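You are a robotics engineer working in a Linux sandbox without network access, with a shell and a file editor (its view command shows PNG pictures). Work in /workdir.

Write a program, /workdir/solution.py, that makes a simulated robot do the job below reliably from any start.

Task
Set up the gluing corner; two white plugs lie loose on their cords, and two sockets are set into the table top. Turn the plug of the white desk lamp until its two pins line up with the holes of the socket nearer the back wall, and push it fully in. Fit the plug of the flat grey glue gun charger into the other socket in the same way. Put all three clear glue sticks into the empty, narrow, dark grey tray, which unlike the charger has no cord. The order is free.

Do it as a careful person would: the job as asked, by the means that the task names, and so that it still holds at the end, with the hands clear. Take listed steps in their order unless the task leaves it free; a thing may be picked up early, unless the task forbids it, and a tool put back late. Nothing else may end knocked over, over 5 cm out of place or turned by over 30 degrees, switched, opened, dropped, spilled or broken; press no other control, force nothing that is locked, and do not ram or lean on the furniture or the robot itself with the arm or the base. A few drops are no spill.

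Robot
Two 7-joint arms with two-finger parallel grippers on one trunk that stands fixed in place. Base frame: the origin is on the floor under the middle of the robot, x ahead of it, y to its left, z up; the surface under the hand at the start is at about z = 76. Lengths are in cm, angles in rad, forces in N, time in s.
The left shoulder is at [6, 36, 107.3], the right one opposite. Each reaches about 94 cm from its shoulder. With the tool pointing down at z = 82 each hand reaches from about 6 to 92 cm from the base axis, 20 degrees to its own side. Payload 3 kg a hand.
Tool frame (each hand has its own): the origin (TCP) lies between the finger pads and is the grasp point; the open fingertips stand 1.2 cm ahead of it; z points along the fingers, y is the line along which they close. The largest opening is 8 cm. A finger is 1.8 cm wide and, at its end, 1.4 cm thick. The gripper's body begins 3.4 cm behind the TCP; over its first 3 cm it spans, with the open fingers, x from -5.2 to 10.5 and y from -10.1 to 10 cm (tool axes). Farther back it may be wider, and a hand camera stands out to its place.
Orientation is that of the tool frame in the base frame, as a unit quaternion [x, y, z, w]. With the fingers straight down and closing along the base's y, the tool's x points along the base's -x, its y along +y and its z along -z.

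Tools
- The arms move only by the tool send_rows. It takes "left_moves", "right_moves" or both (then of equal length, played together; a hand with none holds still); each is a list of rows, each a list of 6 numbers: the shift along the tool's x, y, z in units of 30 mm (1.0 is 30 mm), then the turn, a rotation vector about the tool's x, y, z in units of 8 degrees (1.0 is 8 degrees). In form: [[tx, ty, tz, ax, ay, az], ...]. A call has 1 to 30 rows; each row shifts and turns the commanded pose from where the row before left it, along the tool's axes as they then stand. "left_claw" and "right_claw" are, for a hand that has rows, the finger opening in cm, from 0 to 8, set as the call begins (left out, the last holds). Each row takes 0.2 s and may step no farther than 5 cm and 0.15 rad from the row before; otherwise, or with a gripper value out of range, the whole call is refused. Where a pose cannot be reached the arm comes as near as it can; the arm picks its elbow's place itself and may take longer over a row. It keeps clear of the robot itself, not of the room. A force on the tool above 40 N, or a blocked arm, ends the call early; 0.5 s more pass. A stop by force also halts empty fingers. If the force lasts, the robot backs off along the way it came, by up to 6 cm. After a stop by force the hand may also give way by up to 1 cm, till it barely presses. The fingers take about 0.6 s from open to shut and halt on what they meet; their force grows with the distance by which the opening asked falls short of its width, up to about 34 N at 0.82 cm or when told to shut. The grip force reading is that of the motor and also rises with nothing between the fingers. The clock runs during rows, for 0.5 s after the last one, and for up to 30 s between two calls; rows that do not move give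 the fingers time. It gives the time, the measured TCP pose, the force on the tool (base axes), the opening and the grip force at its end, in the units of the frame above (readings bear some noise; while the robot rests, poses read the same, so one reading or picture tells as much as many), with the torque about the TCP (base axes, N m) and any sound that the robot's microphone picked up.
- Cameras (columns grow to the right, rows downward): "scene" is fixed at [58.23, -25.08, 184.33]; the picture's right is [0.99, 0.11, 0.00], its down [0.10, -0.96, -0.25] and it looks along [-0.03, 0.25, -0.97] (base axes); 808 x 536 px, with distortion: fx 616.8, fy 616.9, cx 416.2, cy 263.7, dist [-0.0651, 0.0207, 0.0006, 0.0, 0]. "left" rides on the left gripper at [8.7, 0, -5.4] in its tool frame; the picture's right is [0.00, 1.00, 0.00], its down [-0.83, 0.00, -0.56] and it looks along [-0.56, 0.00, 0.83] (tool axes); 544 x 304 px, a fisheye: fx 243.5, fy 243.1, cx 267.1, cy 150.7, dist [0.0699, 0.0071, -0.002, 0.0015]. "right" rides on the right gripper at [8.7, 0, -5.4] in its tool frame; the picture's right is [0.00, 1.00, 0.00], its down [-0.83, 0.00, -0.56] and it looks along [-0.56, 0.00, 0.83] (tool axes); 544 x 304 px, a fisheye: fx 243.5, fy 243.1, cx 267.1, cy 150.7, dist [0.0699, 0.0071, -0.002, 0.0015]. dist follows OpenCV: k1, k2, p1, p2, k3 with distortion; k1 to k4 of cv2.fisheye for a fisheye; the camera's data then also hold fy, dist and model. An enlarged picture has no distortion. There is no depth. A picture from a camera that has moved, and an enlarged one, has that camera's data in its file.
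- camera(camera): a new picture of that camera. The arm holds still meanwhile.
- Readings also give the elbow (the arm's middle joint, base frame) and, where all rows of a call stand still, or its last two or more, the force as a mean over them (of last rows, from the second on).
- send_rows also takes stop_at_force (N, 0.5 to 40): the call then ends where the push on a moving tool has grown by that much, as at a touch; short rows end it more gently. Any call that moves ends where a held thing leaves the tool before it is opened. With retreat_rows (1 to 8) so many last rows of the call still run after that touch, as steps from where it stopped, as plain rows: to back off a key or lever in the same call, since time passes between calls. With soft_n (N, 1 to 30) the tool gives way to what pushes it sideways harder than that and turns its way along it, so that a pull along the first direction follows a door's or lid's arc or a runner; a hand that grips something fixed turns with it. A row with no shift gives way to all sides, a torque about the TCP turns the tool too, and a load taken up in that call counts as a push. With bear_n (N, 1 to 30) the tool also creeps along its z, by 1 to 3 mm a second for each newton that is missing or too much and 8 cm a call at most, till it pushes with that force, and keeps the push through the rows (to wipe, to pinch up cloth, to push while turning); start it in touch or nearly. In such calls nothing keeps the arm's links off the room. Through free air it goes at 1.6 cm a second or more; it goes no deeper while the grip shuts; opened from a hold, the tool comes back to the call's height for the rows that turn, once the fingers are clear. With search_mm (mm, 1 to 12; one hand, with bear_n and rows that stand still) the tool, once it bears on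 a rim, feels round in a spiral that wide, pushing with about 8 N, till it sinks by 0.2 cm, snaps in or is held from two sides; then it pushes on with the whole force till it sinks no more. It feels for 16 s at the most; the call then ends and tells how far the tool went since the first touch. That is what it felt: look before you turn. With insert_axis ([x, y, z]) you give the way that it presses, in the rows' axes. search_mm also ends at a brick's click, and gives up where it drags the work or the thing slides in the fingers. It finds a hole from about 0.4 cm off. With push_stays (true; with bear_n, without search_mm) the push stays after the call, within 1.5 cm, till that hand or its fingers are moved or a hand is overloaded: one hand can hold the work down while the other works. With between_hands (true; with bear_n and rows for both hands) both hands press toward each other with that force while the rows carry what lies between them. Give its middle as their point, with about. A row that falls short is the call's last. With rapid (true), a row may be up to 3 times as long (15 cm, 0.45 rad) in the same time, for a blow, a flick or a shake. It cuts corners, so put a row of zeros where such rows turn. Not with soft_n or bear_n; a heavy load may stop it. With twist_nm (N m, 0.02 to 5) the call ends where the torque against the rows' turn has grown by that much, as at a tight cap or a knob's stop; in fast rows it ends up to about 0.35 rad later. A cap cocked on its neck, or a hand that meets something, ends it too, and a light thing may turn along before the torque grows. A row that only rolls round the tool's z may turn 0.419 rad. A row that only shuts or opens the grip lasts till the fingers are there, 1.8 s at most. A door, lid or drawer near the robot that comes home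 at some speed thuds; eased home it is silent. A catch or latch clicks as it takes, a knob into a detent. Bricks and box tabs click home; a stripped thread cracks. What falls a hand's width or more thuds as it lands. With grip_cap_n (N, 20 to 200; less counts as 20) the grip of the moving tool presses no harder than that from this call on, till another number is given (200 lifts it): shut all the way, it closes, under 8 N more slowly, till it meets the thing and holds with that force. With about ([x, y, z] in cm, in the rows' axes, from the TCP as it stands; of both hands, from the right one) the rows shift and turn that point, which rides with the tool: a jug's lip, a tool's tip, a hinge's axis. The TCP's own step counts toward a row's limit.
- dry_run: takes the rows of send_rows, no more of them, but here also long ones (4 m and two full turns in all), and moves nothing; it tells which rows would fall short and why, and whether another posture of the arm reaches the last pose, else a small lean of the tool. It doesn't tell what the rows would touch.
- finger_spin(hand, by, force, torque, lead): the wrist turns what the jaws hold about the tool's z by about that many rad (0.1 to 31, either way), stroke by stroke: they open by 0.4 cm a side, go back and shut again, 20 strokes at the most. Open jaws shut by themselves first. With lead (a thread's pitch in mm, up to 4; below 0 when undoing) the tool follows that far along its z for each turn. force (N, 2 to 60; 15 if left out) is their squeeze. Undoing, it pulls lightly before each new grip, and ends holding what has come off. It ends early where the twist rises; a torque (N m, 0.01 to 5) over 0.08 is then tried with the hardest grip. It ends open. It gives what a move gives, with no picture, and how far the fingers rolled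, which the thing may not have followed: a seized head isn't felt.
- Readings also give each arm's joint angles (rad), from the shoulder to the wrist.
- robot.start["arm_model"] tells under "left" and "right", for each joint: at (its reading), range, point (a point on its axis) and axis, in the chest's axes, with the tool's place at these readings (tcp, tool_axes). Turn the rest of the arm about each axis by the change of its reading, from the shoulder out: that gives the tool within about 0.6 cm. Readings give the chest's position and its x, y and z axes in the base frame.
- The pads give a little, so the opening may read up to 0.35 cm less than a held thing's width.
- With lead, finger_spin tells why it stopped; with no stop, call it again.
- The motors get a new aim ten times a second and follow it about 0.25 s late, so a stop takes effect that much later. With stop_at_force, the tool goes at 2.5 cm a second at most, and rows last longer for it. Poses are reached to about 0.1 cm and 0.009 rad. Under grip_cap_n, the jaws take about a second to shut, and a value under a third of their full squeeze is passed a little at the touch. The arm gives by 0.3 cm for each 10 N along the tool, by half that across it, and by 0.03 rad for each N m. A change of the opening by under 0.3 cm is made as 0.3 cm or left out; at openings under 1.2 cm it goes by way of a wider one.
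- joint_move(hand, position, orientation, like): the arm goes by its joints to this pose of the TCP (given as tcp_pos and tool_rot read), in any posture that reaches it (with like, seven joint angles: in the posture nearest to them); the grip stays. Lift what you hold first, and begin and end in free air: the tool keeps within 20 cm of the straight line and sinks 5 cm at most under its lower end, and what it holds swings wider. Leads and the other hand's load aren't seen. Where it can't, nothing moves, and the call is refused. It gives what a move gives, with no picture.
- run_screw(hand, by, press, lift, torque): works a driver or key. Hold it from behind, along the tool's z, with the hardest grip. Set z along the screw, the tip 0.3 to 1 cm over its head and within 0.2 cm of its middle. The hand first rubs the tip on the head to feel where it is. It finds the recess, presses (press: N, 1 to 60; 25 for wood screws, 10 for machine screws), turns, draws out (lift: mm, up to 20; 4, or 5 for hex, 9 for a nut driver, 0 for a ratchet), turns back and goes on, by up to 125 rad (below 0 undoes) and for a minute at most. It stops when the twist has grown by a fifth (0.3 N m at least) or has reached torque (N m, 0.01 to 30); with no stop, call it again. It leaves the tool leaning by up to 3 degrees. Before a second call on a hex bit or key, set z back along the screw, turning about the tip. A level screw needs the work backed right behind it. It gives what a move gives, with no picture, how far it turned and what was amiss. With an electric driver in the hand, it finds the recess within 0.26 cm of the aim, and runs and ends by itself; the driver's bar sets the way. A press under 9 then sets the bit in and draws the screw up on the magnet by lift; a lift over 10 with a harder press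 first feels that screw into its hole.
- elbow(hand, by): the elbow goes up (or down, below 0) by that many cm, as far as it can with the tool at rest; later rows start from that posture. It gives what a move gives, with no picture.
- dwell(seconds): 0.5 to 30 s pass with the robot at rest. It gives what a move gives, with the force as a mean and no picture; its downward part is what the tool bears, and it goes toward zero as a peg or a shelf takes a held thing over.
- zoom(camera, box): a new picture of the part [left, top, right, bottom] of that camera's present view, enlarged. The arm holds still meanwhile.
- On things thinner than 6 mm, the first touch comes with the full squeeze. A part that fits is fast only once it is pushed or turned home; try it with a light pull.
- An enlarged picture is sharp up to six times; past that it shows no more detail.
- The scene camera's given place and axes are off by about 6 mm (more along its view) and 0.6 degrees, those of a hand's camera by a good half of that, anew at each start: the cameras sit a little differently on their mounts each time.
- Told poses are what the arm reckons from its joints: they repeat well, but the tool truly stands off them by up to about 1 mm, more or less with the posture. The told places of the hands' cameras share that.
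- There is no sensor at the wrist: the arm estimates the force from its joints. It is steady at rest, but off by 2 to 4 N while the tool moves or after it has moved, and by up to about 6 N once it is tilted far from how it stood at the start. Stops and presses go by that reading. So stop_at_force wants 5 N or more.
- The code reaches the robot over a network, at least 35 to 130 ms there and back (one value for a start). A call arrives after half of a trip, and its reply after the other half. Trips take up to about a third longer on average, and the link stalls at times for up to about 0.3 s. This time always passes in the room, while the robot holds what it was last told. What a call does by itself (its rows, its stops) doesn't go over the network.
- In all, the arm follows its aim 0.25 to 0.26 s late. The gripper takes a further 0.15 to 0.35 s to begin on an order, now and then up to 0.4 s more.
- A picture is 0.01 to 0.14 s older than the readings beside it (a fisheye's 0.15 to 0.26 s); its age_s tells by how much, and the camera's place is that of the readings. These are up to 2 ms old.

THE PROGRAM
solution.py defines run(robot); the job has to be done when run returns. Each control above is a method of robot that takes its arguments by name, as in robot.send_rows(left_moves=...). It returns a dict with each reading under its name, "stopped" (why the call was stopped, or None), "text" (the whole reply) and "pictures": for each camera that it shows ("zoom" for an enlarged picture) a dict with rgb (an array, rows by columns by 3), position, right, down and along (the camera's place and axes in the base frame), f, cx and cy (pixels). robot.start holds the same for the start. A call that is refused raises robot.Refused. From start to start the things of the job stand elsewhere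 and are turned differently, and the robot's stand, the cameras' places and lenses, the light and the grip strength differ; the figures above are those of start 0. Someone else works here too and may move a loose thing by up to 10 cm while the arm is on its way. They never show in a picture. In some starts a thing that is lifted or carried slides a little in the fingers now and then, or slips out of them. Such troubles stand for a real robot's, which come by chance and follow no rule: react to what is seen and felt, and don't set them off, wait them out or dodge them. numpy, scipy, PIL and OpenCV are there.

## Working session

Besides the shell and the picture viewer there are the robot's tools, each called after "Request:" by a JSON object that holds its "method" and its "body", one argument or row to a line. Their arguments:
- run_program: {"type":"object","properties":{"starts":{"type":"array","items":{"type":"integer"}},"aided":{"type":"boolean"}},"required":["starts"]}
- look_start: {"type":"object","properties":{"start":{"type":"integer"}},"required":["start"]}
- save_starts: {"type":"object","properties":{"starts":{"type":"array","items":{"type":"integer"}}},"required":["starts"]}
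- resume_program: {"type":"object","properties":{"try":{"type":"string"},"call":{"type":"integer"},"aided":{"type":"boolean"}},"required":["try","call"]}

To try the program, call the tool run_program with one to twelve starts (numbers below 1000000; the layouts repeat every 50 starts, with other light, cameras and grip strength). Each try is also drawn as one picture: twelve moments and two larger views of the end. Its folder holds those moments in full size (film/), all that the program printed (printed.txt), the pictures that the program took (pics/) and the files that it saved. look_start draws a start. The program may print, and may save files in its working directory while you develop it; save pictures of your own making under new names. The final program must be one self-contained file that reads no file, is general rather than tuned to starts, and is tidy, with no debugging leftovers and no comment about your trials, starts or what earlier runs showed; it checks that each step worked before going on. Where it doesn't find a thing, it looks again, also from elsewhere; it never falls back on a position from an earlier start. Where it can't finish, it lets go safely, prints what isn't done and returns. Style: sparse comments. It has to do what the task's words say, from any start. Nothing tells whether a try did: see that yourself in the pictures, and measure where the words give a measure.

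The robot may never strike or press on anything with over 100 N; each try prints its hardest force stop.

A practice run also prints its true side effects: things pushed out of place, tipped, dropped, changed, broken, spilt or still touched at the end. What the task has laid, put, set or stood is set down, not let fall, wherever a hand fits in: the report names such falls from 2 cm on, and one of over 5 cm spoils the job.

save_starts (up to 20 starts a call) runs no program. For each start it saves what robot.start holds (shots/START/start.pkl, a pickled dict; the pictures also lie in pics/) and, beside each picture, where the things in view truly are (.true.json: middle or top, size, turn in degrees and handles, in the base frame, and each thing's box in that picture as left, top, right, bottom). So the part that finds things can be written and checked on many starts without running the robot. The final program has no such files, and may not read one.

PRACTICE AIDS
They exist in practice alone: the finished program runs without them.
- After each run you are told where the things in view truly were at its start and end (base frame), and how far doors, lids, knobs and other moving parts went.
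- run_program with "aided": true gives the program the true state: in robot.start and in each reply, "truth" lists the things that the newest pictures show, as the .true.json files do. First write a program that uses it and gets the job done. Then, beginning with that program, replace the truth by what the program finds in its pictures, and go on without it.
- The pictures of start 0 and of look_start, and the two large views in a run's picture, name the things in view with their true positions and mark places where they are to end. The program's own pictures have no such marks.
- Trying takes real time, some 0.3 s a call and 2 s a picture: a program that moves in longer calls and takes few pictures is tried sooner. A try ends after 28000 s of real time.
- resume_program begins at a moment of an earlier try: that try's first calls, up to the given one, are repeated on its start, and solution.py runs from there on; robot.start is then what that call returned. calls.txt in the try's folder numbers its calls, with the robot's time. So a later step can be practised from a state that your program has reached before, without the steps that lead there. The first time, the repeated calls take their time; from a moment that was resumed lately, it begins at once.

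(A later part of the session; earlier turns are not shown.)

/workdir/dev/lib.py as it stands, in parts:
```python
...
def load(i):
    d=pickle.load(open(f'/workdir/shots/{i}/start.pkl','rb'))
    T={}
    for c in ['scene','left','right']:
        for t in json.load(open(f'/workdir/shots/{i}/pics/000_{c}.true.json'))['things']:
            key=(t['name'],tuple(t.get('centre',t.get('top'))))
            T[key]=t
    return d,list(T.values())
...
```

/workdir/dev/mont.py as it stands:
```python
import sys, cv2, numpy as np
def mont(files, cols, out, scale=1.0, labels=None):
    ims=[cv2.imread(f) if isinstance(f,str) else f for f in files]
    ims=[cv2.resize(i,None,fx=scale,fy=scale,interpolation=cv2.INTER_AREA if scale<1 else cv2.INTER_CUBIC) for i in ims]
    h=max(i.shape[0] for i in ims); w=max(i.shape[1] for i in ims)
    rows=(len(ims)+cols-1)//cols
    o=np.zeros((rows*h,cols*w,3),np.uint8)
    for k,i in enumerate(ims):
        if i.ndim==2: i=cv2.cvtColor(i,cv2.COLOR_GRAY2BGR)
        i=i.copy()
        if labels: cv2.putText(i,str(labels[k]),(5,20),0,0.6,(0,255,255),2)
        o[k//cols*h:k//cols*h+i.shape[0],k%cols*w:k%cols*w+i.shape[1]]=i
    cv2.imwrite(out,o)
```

View /workdir/dev/t0.png

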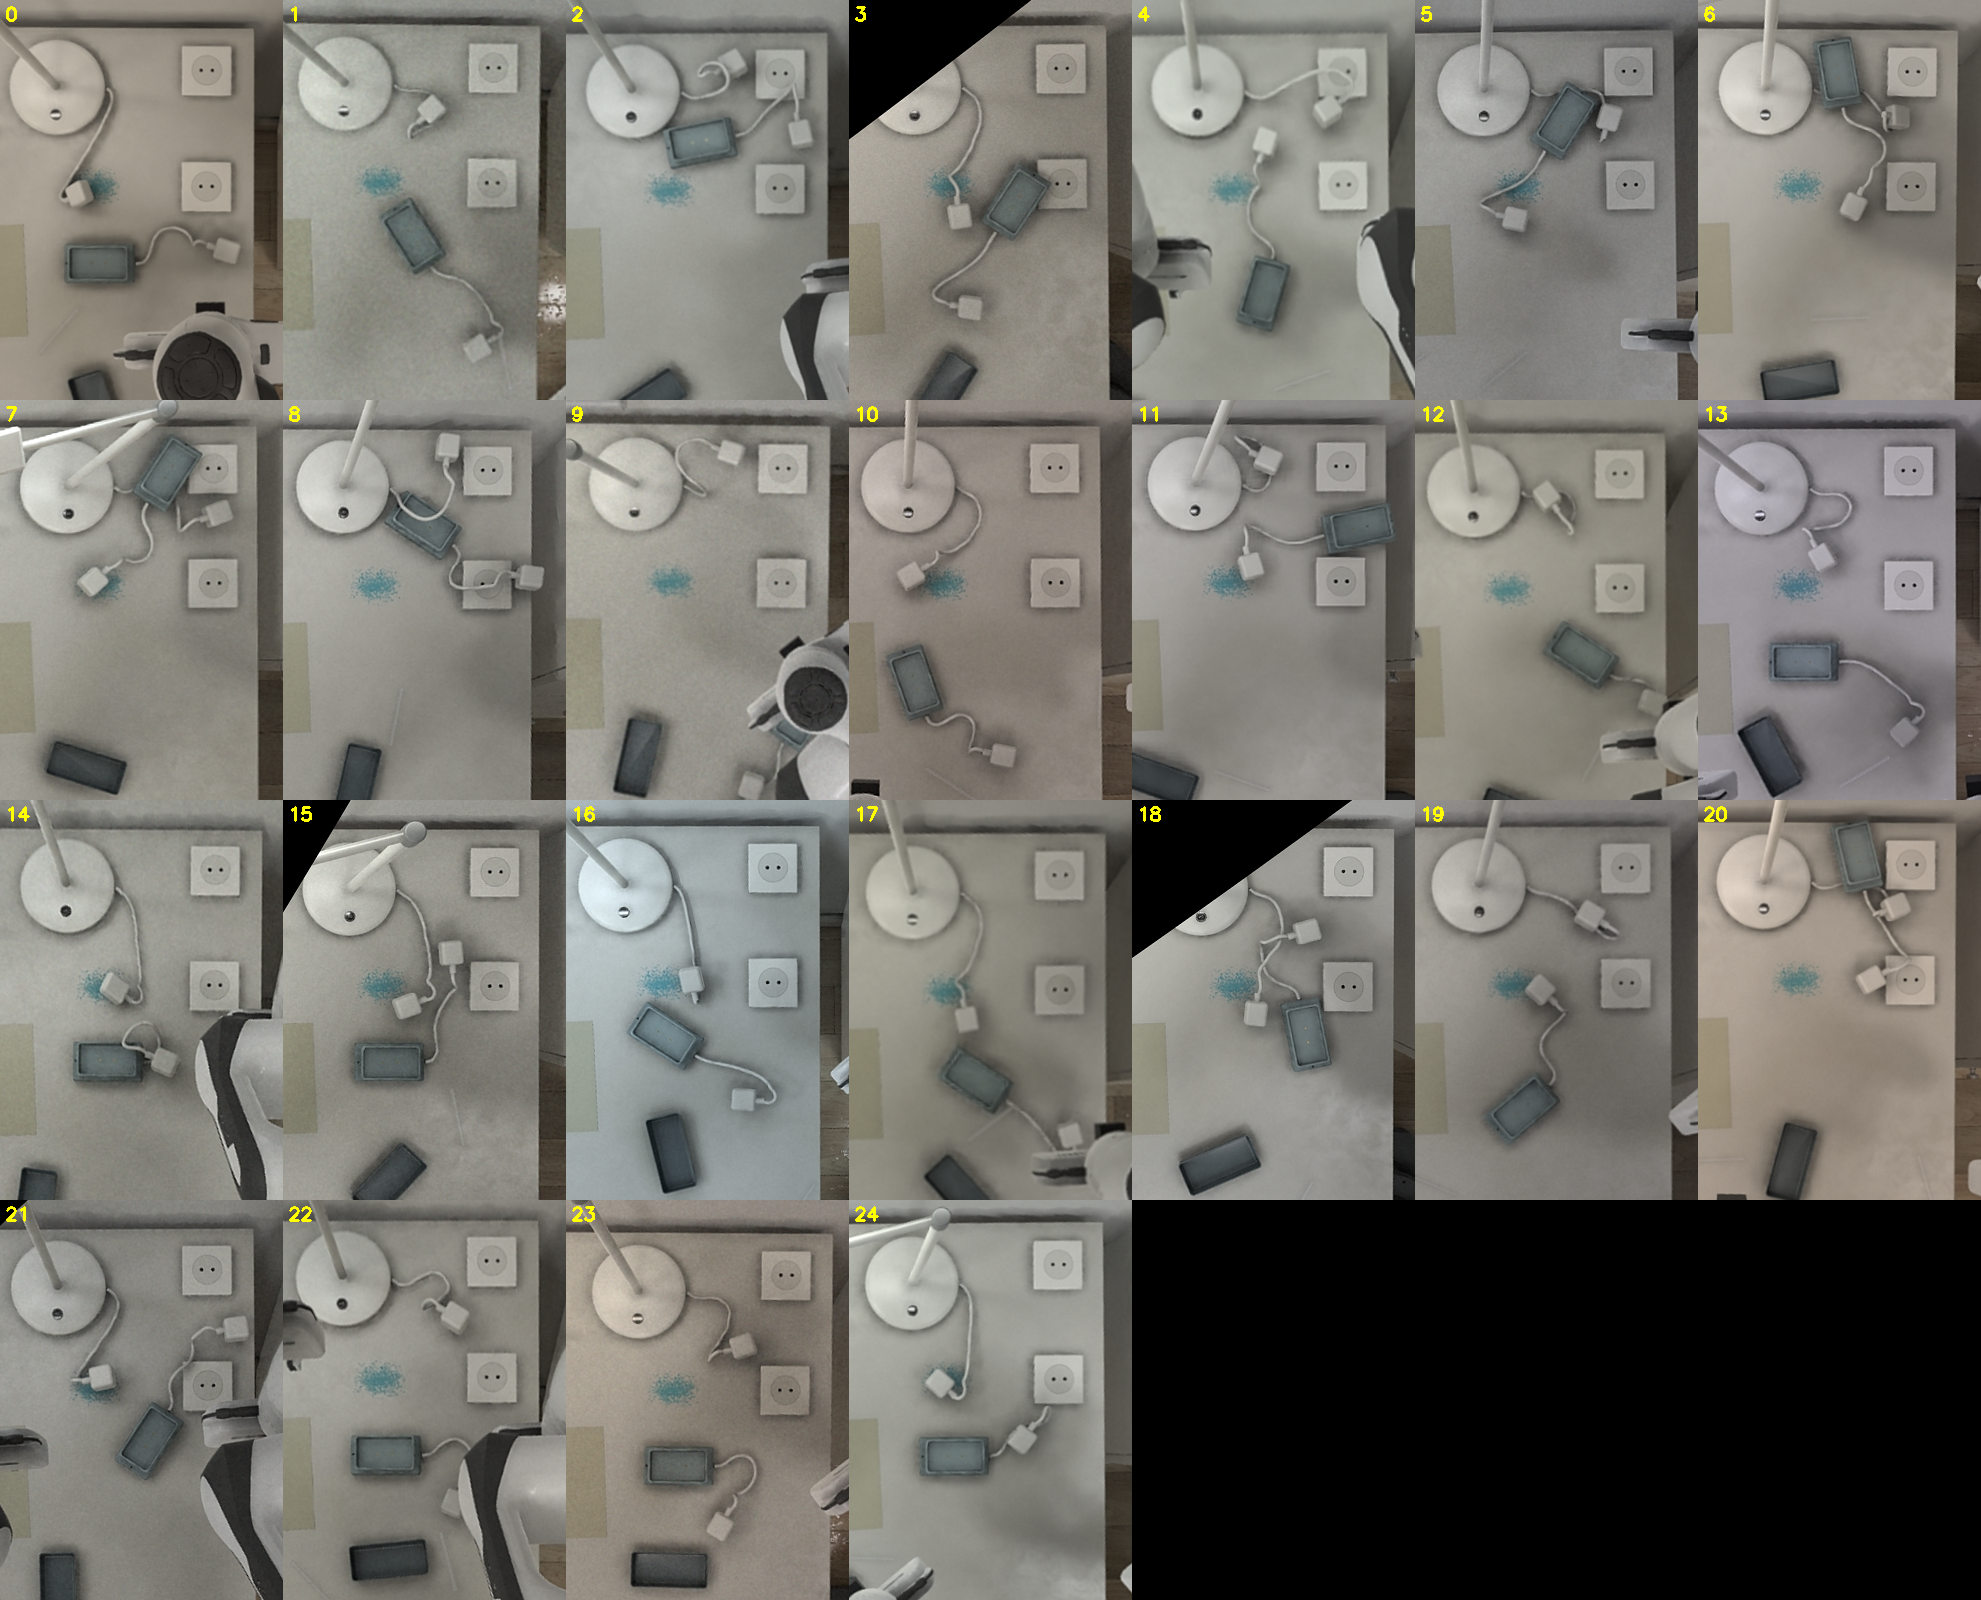

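View /workdir/dev/t1.png

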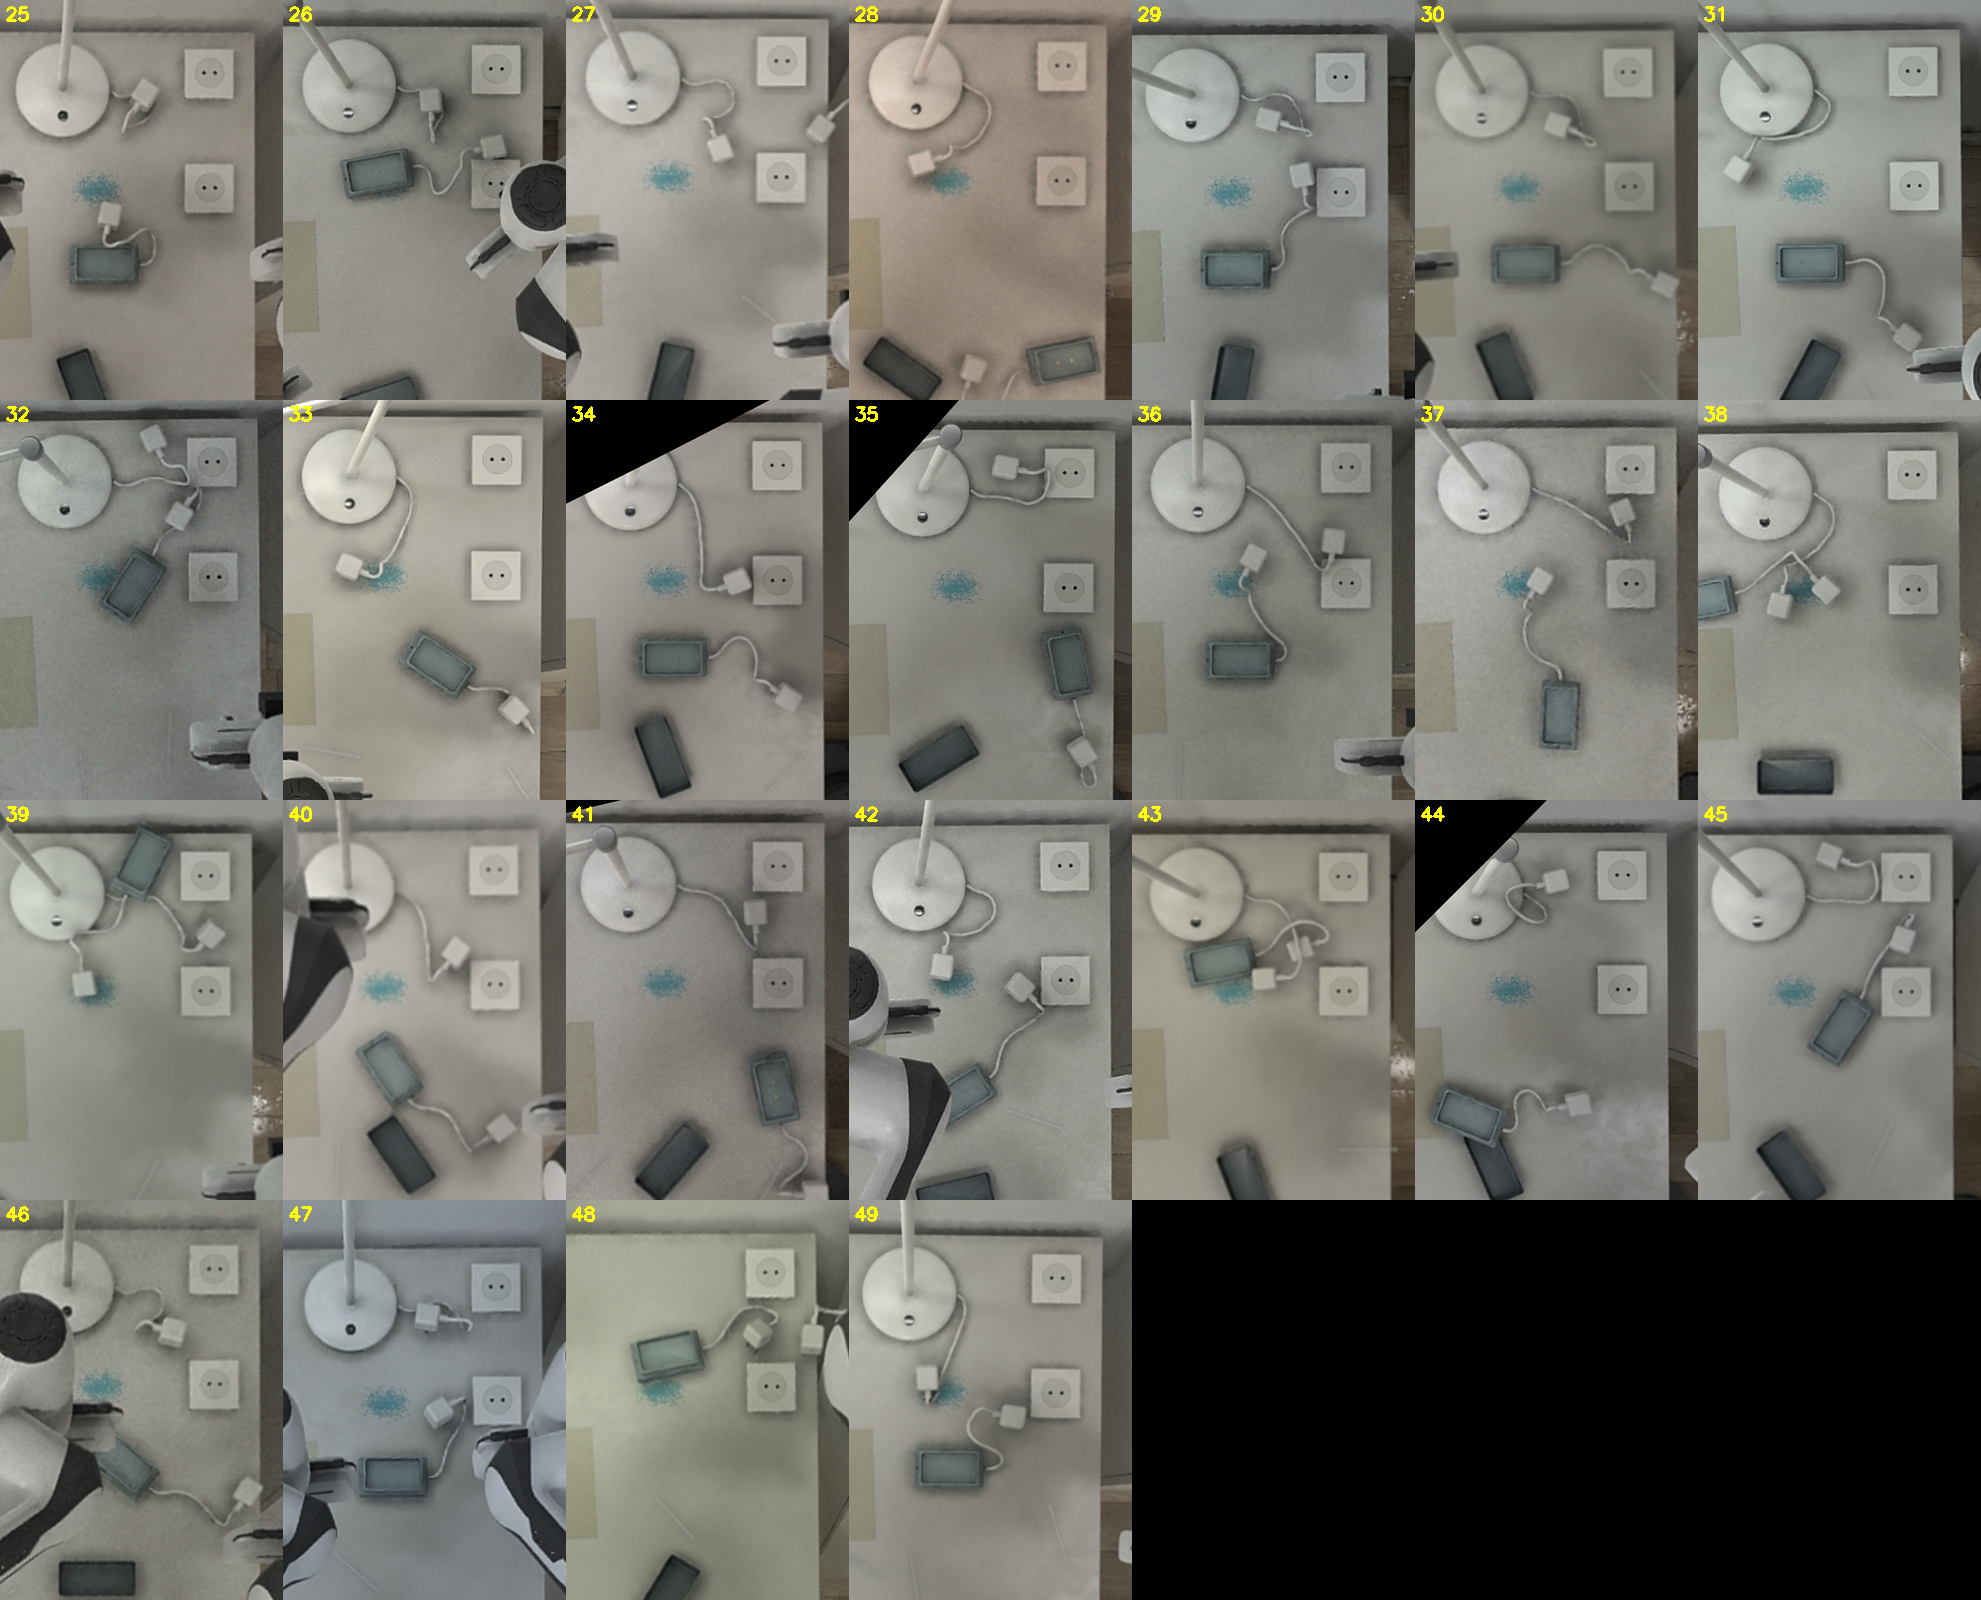

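```bash
cd /workdir; python3 - <<'E'
import sys; sys.path.insert(0,'/workdir/dev')
from lib import *
from mont import mont
mont([f'shots/{i}/pics/000_scene.png' for i in (27,48)],2,'dev/a.png',1.0,[27,48])
for i in (27,48):
    d,T=load(i)
    for t in T: 
        if any(k in t['name'] for k in ['plug','socket','lamp','charger']): print(i,{k:v for k,v in t.items() if k!='box'})
E
cat > solution.py <<'E'
import numpy as np, pickle, time
from scipy.spatial.transform import Rotation as R
def project(p,P):
    P=np.asarray(P,float)
    d=P-np.asarray(p['position'])
    x=d@np.asarray(p['right']); y=d@np.asarray(p['down']); z=d@np.asarray(p['along'])
    m=p.get('model'); k=p.get('dist')
    if m=='fisheye':
        r=np.hypot(x,y); th=np.arctan2(r,z)
        td=th*(1+k[0]*th**2+k[1]*th**4+k[2]*th**6+k[3]*th**8)
        s=td/np.maximum(r,1e-9); a=x*s; b=y*s
    else:
        a=x/z; b=y/z
        if m=='radial':
            r2=a*a+b*b; g=1+k[0]*r2+k[1]*r2**2+k[4]*r2**3
            a,b=a*g+2*k[2]*a*b+k[3]*(r2+2*a*a), b*g+k[2]*(r2+2*b*b)+2*k[3]*a*b
    return np.stack([p['f']*a+p['cx'],p.get('fy',p['f'])*b+p['cy']],-1)
def show(tag,r):
    print('---',tag); print(r['text']); print(list(r.keys()))
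    for c,p in r.get('pictures',{}).items(): print(c,{a:(b if a!='rgb' else b.shape) for a,b in p.items()})
def run(robot):
    s=robot.start
    T=s['truth']; print(T)
    sc=s['pictures']['scene']
    for P in ([73.6,0.9,77.8],[63.4,-22.7,78.1],[50.6,6,76.3]):
        u,v=project(sc,P)
        r=robot.zoom(camera='scene',box=[int(u-67),int(v-45),int(u+67),int(v+45)])
    show('zoom',r)
    r=robot.send_rows(right_moves=[[-0.35,0,0.4,0,0,0]]*12); show('rows',r)
    r=robot.camera(camera='right'); show('cam',r)
    p=r['pictures']['right']
    for P in ([63.4,-22.7,78.1],[74.4,-19.5,76.9]):
        u,v=project(p,P)
        r=robot.zoom(camera='right',box=[int(u-80),int(v-45),int(u+80),int(v+45)])
    show('zoom',r)
    r=robot.dry_run(right_moves=[[-10,0,0,0,0,0]]); show('dry',r)
    r=robot.dry_run(right_moves=[[-15,0,0,0,0,0]]); show('dry',r)
    r=robot.dwell(seconds=0.5); show('dwell',r)
E
```

```text
27 {'name': 'glue gun charger plug', 'centre': [80.9, -38.3, 78.1], 'size': [3.6, 4.0, 4.3], 'yaw': 48.0, 'tilt': 5, 'foot_top_z': [75.8, 80.5]}
27 {'name': 'socket', 'centre': [74.3, -31.4, 75.8], 'size': [8.4, 8.4, 2.2], 'yaw': -96.0, 'tilt': 0, 'foot_top_z': [74.7, 76.9]}
27 {'name': 'craft lamp plug', 'centre': [79.6, -21.7, 78.1], 'size': [3.6, 4.0, 4.3], 'yaw': 106.0, 'tilt': 0, 'foot_top_z': [76.0, 80.3]}
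27 {'name': 'socket', 'centre': [93.7, -33.5, 75.8], 'size': [8.4, 8.4, 2.2], 'yaw': -96.0, 'tilt': 0, 'foot_top_z': [74.7, 76.9]}
27 {'name': 'glue gun charger', 'centre': [72.9, -52.7, 89.4], 'size': [11.8, 6.6, 2.1], 'yaw': 52.0, 'tilt': 3, 'foot_top_z': [88.0, 90.7]}
27 {'name': 'lamp key', 'centre': [88.7, -7.8, 78.0], 'handles': [[88.7, -7.8, 78.2]], 'moves': 'slides', 'axis': [0.0, 0.0, -1.0], 'now': -0.0, 'shut_open': [0.0, 0.2]}
27 {'name': 'lamp arm', 'centre': [90.2, 13.8, 117.2], 'handles': [[89.6, 17.9, 117.9]], 'moves': 'turns', 'axis': [0.0, 0.0, 1.0], 'pivot': [93.4, -8.3, 117.2], 'now': -60.0, 'shut_open': [-60.0, 60.0]}
27 {'name': 'craft lamp', 'centre': [93.4, -8.3, 95.9], 'size': [15.9, 15.9, 39.8], 'yaw': -96.0, 'tilt': 0, 'foot_top_z': [76.0, 115.8]}
27 {'name': 'glue gun charger cord', 'centre': [81.3, -44.6, 83.0], 'corners': [[85.2, -43.9, 79.5], [83.2, -40.4, 79.0], [76.6, -47.9, 88.6], [76.6, -47.9, 88.6]], 'top_z': 88.6}
48 {'name': 'glue gun charger plug', 'centre': [79.8, -26.4, 77.9], 'size': [3.6, 4.0, 4.3], 'yaw': 43.0, 'tilt': 29, 'foot_top_z': [75.1, 80.8]}
48 {'name': 'socket', 'centre': [72.1, -28.6, 75.8], 'size': [8.4, 8.4, 2.2], 'yaw': -94.0, 'tilt': 0, 'foot_top_z': [74.7, 76.9]}
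48 {'name': 'craft lamp plug', 'centre': [78.2, -35.7, 78.1], 'size': [3.6, 4.0, 4.3], 'yaw': 81.0, 'tilt': 2, 'foot_top_z': [75.9, 80.4]}
48 {'name': 'socket', 'centre': [91.6, -30.0, 75.8], 'size': [8.4, 8.4, 2.2], 'yaw': -94.0, 'tilt': 0, 'foot_top_z': [74.7, 76.9]}
48 {'name': 'craft lamp', 'centre': [68.6, -51.9, 108.2], 'size': [15.9, 15.9, 39.8], 'yaw': 53.0, 'tilt': 1, 'foot_top_z': [88.1, 128.4]}
48 {'name': 'craft lamp cord', 'centre': [79.7, -40.5, 83.1], 'corners': [[84.1, -37.4, 78.1], [81.2, -36.2, 79.2], [73.5, -45.8, 88.8], [73.5, -45.8, 88.8]], 'top_z': 88.8}
```

View /workdir/dev/a.png

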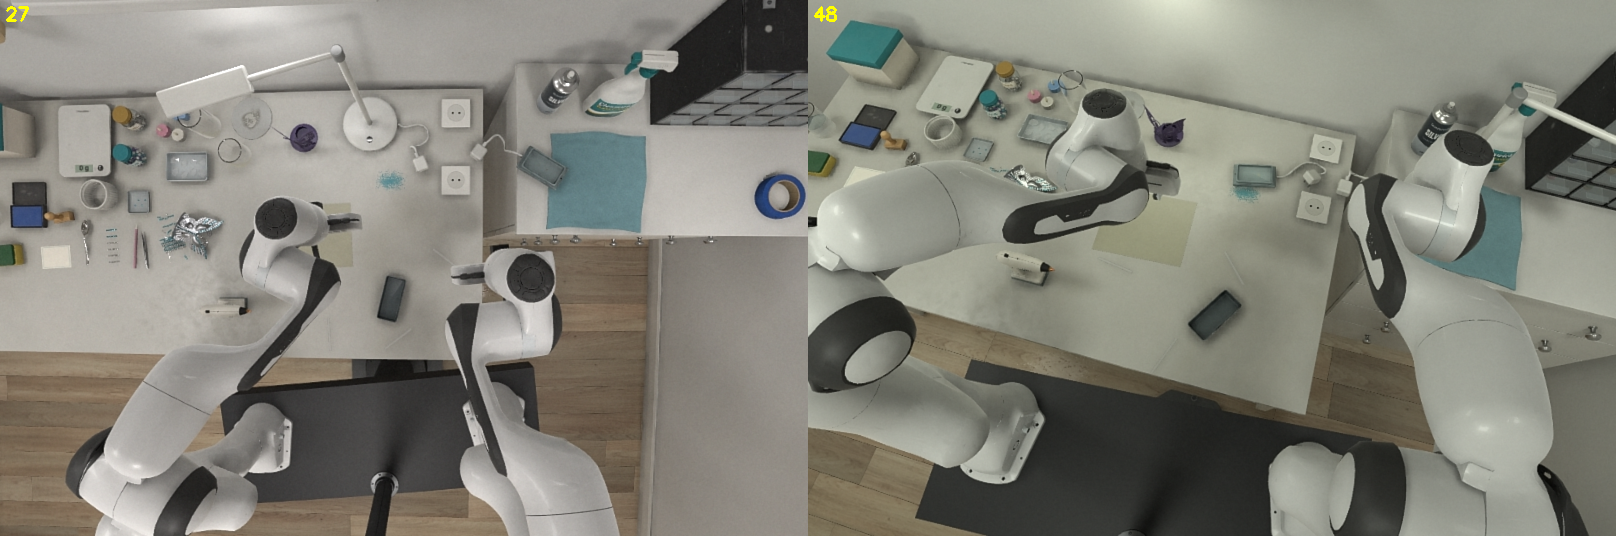

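Request:
{"method": "run_program", "body": {
  "starts": [0],
  "aided": true
}}

```text
start 0: the program ran to its end; ended at 5 s after 10 calls; force stops 0; side effects: none; picture: runs/004_start0/film.png
truly, at the start (base frame, cm): glue gun charger plug middle [63.4, -22.7, 78.1], turned 162.0 degrees; socket middle [74.4, -19.5, 75.8], turned -92.0 degrees; craft lamp plug middle [73.6, 0.9, 77.8], turned -162.0 degrees; socket middle [93.9, -20.0, 75.8], turned -92.0 degrees; hot glue stick middle [43.5, 25.6, 76.3], turned -43.0 degrees; glue stick tray top [37.3, -0.1, 76.2], turned -163.0 degrees; hot glue stick middle [50.6, 6.0, 76.3], turned 138.0 degrees; hot glue stick middle [32.9, 17.2, 76.3], turned 34.0 degrees; silicone glue mat middle [59.2, 23.5, 76.1], turned -89.0 degrees; glue gun charger cord middle [65.2, -13.7, 77.2]; glue gun charger middle [61.9, -1.2, 77.0], turned -92.0 degrees; glue gun trigger middle [39.1, 47.1, 83.6], slid to -0.0 (shut 0.0, open 0.8); cordless glue gun middle [39.1, 45.2, 82.4], turned -92.0 degrees; glue stick tray middle [37.3, -0.1, 76.9], turned -163.0 degrees; lamp arm middle [86.4, 26.9, 117.2], turned to -60.0 degrees (shut -60.0, open 60.0); plain butterfly candle holder middle [88.6, 25.1, 81.4], turned -100.0 degrees
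truly, at the end (base frame, cm): glue gun charger plug middle [63.4, -22.7, 78.1], turned 162.0 degrees; socket middle [74.4, -19.5, 75.8], turned -92.0 degrees; craft lamp plug middle [73.6, 0.9, 77.8], turned -162.0 degrees; socket middle [93.9, -20.0, 75.8], turned -92.0 degrees; hot glue stick middle [43.5, 25.6, 76.3], turned -43.0 degrees; glue stick tray top [37.3, -0.1, 76.2], turned -163.0 degrees; hot glue stick middle [50.6, 6.0, 76.3], turned 138.0 degrees; hot glue stick middle [32.9, 17.2, 76.3], turned 34.0 degrees; glue gun charger cord middle [65.2, -13.7, 77.2]; silicone glue mat middle [59.2, 23.5, 76.1], turned -89.0 degrees; glue gun charger middle [61.9, -1.2, 77.0], turned -92.0 degrees; craft lamp cord middle [81.4, 0.2, 76.8]; glue gun trigger middle [39.1, 47.1, 83.6], slid to -0.0 (shut 0.0, open 0.8); cordless glue gun middle [39.1, 45.2, 82.4], turned -92.0 degrees; glue stick tray middle [37.3, -0.1, 76.9], turned -163.0 degrees; polishing cloth middle [71.1, -55.6, 88.3], its own corners [[58.6, -42.2, 88.3], [57.6, -67.1, 88.3], [82.8, -68.4, 88.3], [83.8, -43.5, 88.4]], 100% lying open
truly, parts that move: glue gun trigger slides from 0 (shut) to 8 (open) mm: -0 at the start, -0 to -0 on the way, -0 at the end; lamp arm turns from -60 (shut) to 60 (open) degrees: -60 at the start, -60 to -60 on the way, -60 at the end

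--- cam
taken
['stopped', 'text', 'taken', 'truth', 'pictures']
right {'position': array([ 54.89, -21.38,  95.3 ]), 'right': array([4.e-04, 1.e+00, 3.e-04]), 'down': array([ 8.271e-01, -5.000e-04,  5.621e-01]), 'along': array([ 0.5621,  0.    , -0.8271]), 'f': 243.5, 'cx': 267.1, 'cy': 150.7, 'fy': 243.1, 'dist': array([ 0.0699,  0.0071, -0.002 ,  0.0015]), 'model': 'fisheye', 'age_s': 0.206, 'rgb': (304, 544, 3)}
--- zoom
3.15 times; it has an f, cx and cy of its own
['stopped', 'text', '3.15 times; it has an f, cx and cy of its own', 'truth', 'pictures']
zoom {'position': array([ 54.87, -21.41,  95.27]), 'right': array([6.e-04, 1.e+00, 3.e-04]), 'down': array([ 8.270e-01, -6.000e-04,  5.623e-01]), 'along': array([ 5.623e-01, -1.000e-04, -8.270e-01]), 'f': 766.5, 'cx': 210.9, 'cy': 93.0, 'age_s': 0.21, 'rgb': (544, 544, 3)}
--- dry
right hand would fall short: row 1 (row 1: the arm is stretched; short by 8.2 cm and 0.0 rad; no clear posture reaches the last pose from here)
['stopped', 'text', 'right hand would fall short', 'truth', 'pictures']
--- dry
right hand would fall short: row 1 (row 1: the arm is stretched; short by 23.2 cm and 0.0 rad; no clear posture reaches the last pose from here)
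['stopped', 'text', 'right hand would fall short', 'truth', 'pictures']
--- dwell
clock: 5.2
left_tcp_pos: [53.19, 21.15, 98.04]
left_tool_rot: [0.0, 1.0, 0.0, 0.0]
left_ft_force: [-0.3, -1.5, 0.3]
left_mean force: [-0.39, -1.46, 0.28]
left_wrist_torque: [0.13, -0.04, -0.02]
left_finger_gap: 8.0
left_gripper_force: 0.1
left_joint angles: [0.208, -0.035, 0.096, 2.365, 0.005, 0.812, 0.302]
left_elbow: [12.79, 33.8, 139.2]
right_tcp_pos: [63.54, -21.42, 90.0]
right_tool_rot: [0.0, 1.0, 0.0, 0.0]
right_ft_force: [1.6, 0.3, -1.1]
right_mean force: [1.57, 0.24, -1.06]
right_wrist_torque: [-0.12, 0.1, 0.06]
right_finger_gap: 8.0
right_gripper_force: 0.1
right_joint angles: [0.168, 0.363, 0.084, 2.054, -0.044, 0.726, 0.278]
right_elbow: [24.5, -32.21, 133.9]
chest position: [0.0, -0.02, 107.31]
chest axes: [[1.0, 0.0, 0.0], [0.0, 1.0, 0.0], [0.0, 0.0, 1.0]]
['stopped', 'text', 'clock', 'left_tcp_pos', 'left_tool_rot', 'left_ft_force', 'left_mean force', 'left_wrist_torque', 'left_finger_gap', 'left_gripper_force', 'left_joint angles', 'left_elbow', 'right_tcp_pos', 'right_tool_rot', 'right_ft_force', 'right_mean force', 'right_wrist_torque', 'right_finger_gap', 'right_gripper_force', 'right_joint angles', 'right_elbow', 'chest position', 'chest axes', 'truth', 'pictures']
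```

```bash
cd /workdir; ls runs runs/004_start0 runs/004_start0/pics; cat runs/004_start0/calls.txt; cut -c1-700 runs/004_start0/printed.txt | head -50; cat runs/004_start0/pics/001*.json
```

```text
runs:
004_start0

runs/004_start0:
calls.txt
film
film.png
pics
printed.txt
solution.py

runs/004_start0/pics:
000_left.json
000_left.png
000_right.json
000_right.png
000_scene.json
000_scene.png
001_zoom.json
001_zoom.png
002_zoom.json
002_zoom.png
003_zoom.json
003_zoom.png
005_right.json
005_right.png
006_zoom.json
006_zoom.png
007_zoom.json
007_zoom.png
1 0.1 s zoom
2 0.2 s zoom
3 0.4 s zoom
4 3.4 s send_rows
5 3.5 s camera
6 3.7 s zoom
7 3.8 s zoom
8 3.9 s dry_run
9 4.1 s dry_run
10 5.2 s dwell
[{'name': 'glue gun charger plug', 'centre': [63.4, -22.7, 78.1], 'size': [3.6, 4.0, 4.3], 'yaw': 162.0, 'tilt': 1, 'foot_top_z': [76.0, 80.3]}, {'name': 'socket', 'centre': [74.4, -19.5, 75.8], 'size': [8.4, 8.4, 2.2], 'yaw': -92.0, 'tilt': 0, 'foot_top_z': [74.7, 76.9]}, {'name': 'craft lamp plug', 'centre': [73.6, 0.9, 77.8], 'size': [3.6, 4.0, 4.3], 'yaw': -162.0, 'tilt': 36, 'foot_top_z': [74.9, 80.7]}, {'name': 'socket', 'centre': [93.9, -20.0, 75.8], 'size': [8.4, 8.4, 2.2], 'yaw': -92.0, 'tilt': 0, 'foot_top_z': [74.7, 76.9]}, {'name': 'hot glue stick', 'centre': [43.5, 25.6, 76.3], 'size': [10.0, 0.7, 0.7], 'yaw': -43.0, 'tilt': 0, 'foot_top_z': [76.0, 76.7]}, {'name': 'glue stick t
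--- zoom
5.97 times; it has an f, cx and cy of its own
['stopped', 'text', '5.97 times; it has an f, cx and cy of its own', 'truth', 'pictures']
zoom {'position': array([ 58.23, -25.08, 184.33]), 'right': array([0.9943, 0.107 , 0.    ]), 'down': array([ 0.1035, -0.962 , -0.2527]), 'along': array([-0.027 ,  0.2513, -0.9675]), 'f': 3683.3, 'cx': 548.8, 'cy': 381.3, 'age_s': 0.067, 'rgb': (539, 808, 3)}
--- rows
clock: 3.4
left_tcp_pos: [53.19, 21.15, 98.04]
left_tool_rot: [0.0, 1.0, 0.0, 0.0]
left_ft_force: [-0.3, -1.4, 0.1]
left_wrist_torque: [0.15, -0.06, -0.03]
left_finger_gap: 8.0
left_gripper_force: 0.2
left_joint angles: [0.209, -0.035, 0.096, 2.365, 0.003, 0.812, 0.302]
left_elbow: [12.79, 33.8, 139.2]
right_tcp_pos: [63.54, -21.37, 90.05]
right_tool_rot: [0.0, 1.0, 0.0, 0.0]
right_ft_force: [1.5, -0.7, -0.2]
right_wrist_torque: [-0.08, 0.07, 0.07]
right_finger_gap: 8.0
right_gripper_force: 0.1
right_joint angles: [0.168, 0.363, 0.084, 2.053, -0.044, 0.728, 0.279]
right_elbow: [24.5, -32.21, 133.9]
right joints allow a turn about the tool's z of: [1.92, -4.538]
chest position: [0.0, -0.01, 107.31]
chest axes: [[1.0, 0.0, 0.0], [0.0, 1.0, -0.0001], [0.0, 0.0001, 1.0]]
['stopped', 'text', 'clock', 'left_tcp_pos', 'left_tool_rot', 'left_ft_force', 'left_wrist_torque', 'left_finger_gap', 'left_gripper_force', 'left_joint angles', 'left_elbow', 'right_tcp_pos', 'right_tool_rot', 'right_ft_force', 'right_wrist_torque', 'right_finger_gap', 'right_gripper_force', 'right_joint angles', 'right_elbow', "right joints allow a turn about the tool's z of", 'chest position', 'chest axes', 'truth', 'pictures']
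--- cam
taken
['stopped', 'text', 'taken', 'truth', 'pictures']
right {'position': array([ 54.89, -21.38,  95.3 ]), 'right': array([4.e-04, 1.e+00, 3.e-04]), 'down': array([ 8.271e-01, -5.000e-04,  5.621e-01]), 'along': array([ 0.5621,  0.    , -0.8271]), 'f': 243.5, 'cx': 267.1, 'cy': 150.7, 'fy': 243.1, 'dist': array([ 0.0699,  0.0071, -0.002 ,  0.0015]), 'model': 'fisheye', 'age_s': 0.206, 'rgb': (304, 544, 3)}
--- zoom
3.15 times; it has an f, cx and cy of its own
['stopped', 'text', '3.15 times; it has an f, cx and cy of its own', 'truth', 'pictures']
zoom {'position': array([ 54.87, -21.41,  95.27]), 'right': array([6.e-04, 1.e+00, 3.e-04]), 'down': array([ 8.270e-01, -6.000e-04,  5.623e-01]), 'along': array([ 5.623e-01, -1.000e-04, -8.270e-01]), 'f': 766.5, 'cx': 210.9, 'cy': 93.0, 'age_s': 0.21, 'rgb': (544, 544, 3)}
--- dry
right hand would fall short: row 1 (row 1: the arm is stretched; short by 8.2 cm and 0.0 rad; no clear posture reaches the last pose from here)
['stopped', 'text', 'right hand would fall short', 'truth', 'pictures']
--- dry
right hand would fall short: row 1 (row 1: the arm is stretched; short by 23.2 cm and 0.0 rad; no clear posture reaches the last pose from here)
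['stopped', 'text', 'right hand would fall short', 'truth', 'pictures']
--- dwell
clock: 5.2
left_tcp_pos: [53.19, 21.15, 98.04]
left_tool_rot: [0.0, 1.0, 0.0, 0.0]
left_ft_force: [-0.3, -1.5, 0.3]
left_mean force: [-0.39, -1.46, 0.28]
left_wrist_torque: [0.13, -0.04, -0.02]
left_finger_gap: 8.0
left_gripper_force: 0.1
{"position": [58.23, -25.08, 184.33], "right": [0.9943, 0.107, 0.0], "down": [0.1035, -0.962, -0.2527], "along": [-0.027, 0.2513, -0.9675], "f": 3672.8, "cx": -205.0, "cy": 153.6, "age_s": 0.053}
```

```bash
cd /workdir; python3 - <<'E'
import sys; sys.path.insert(0,'/workdir/dev')
from mont import mont
d='runs/004_start0/pics/'
mont([d+x for x in ['001_zoom.png','002_zoom.png','003_zoom.png','005_right.png','006_zoom.png','007_zoom.png']],3,'dev/a.png',0.8)
E
```

```text
(no output)
```

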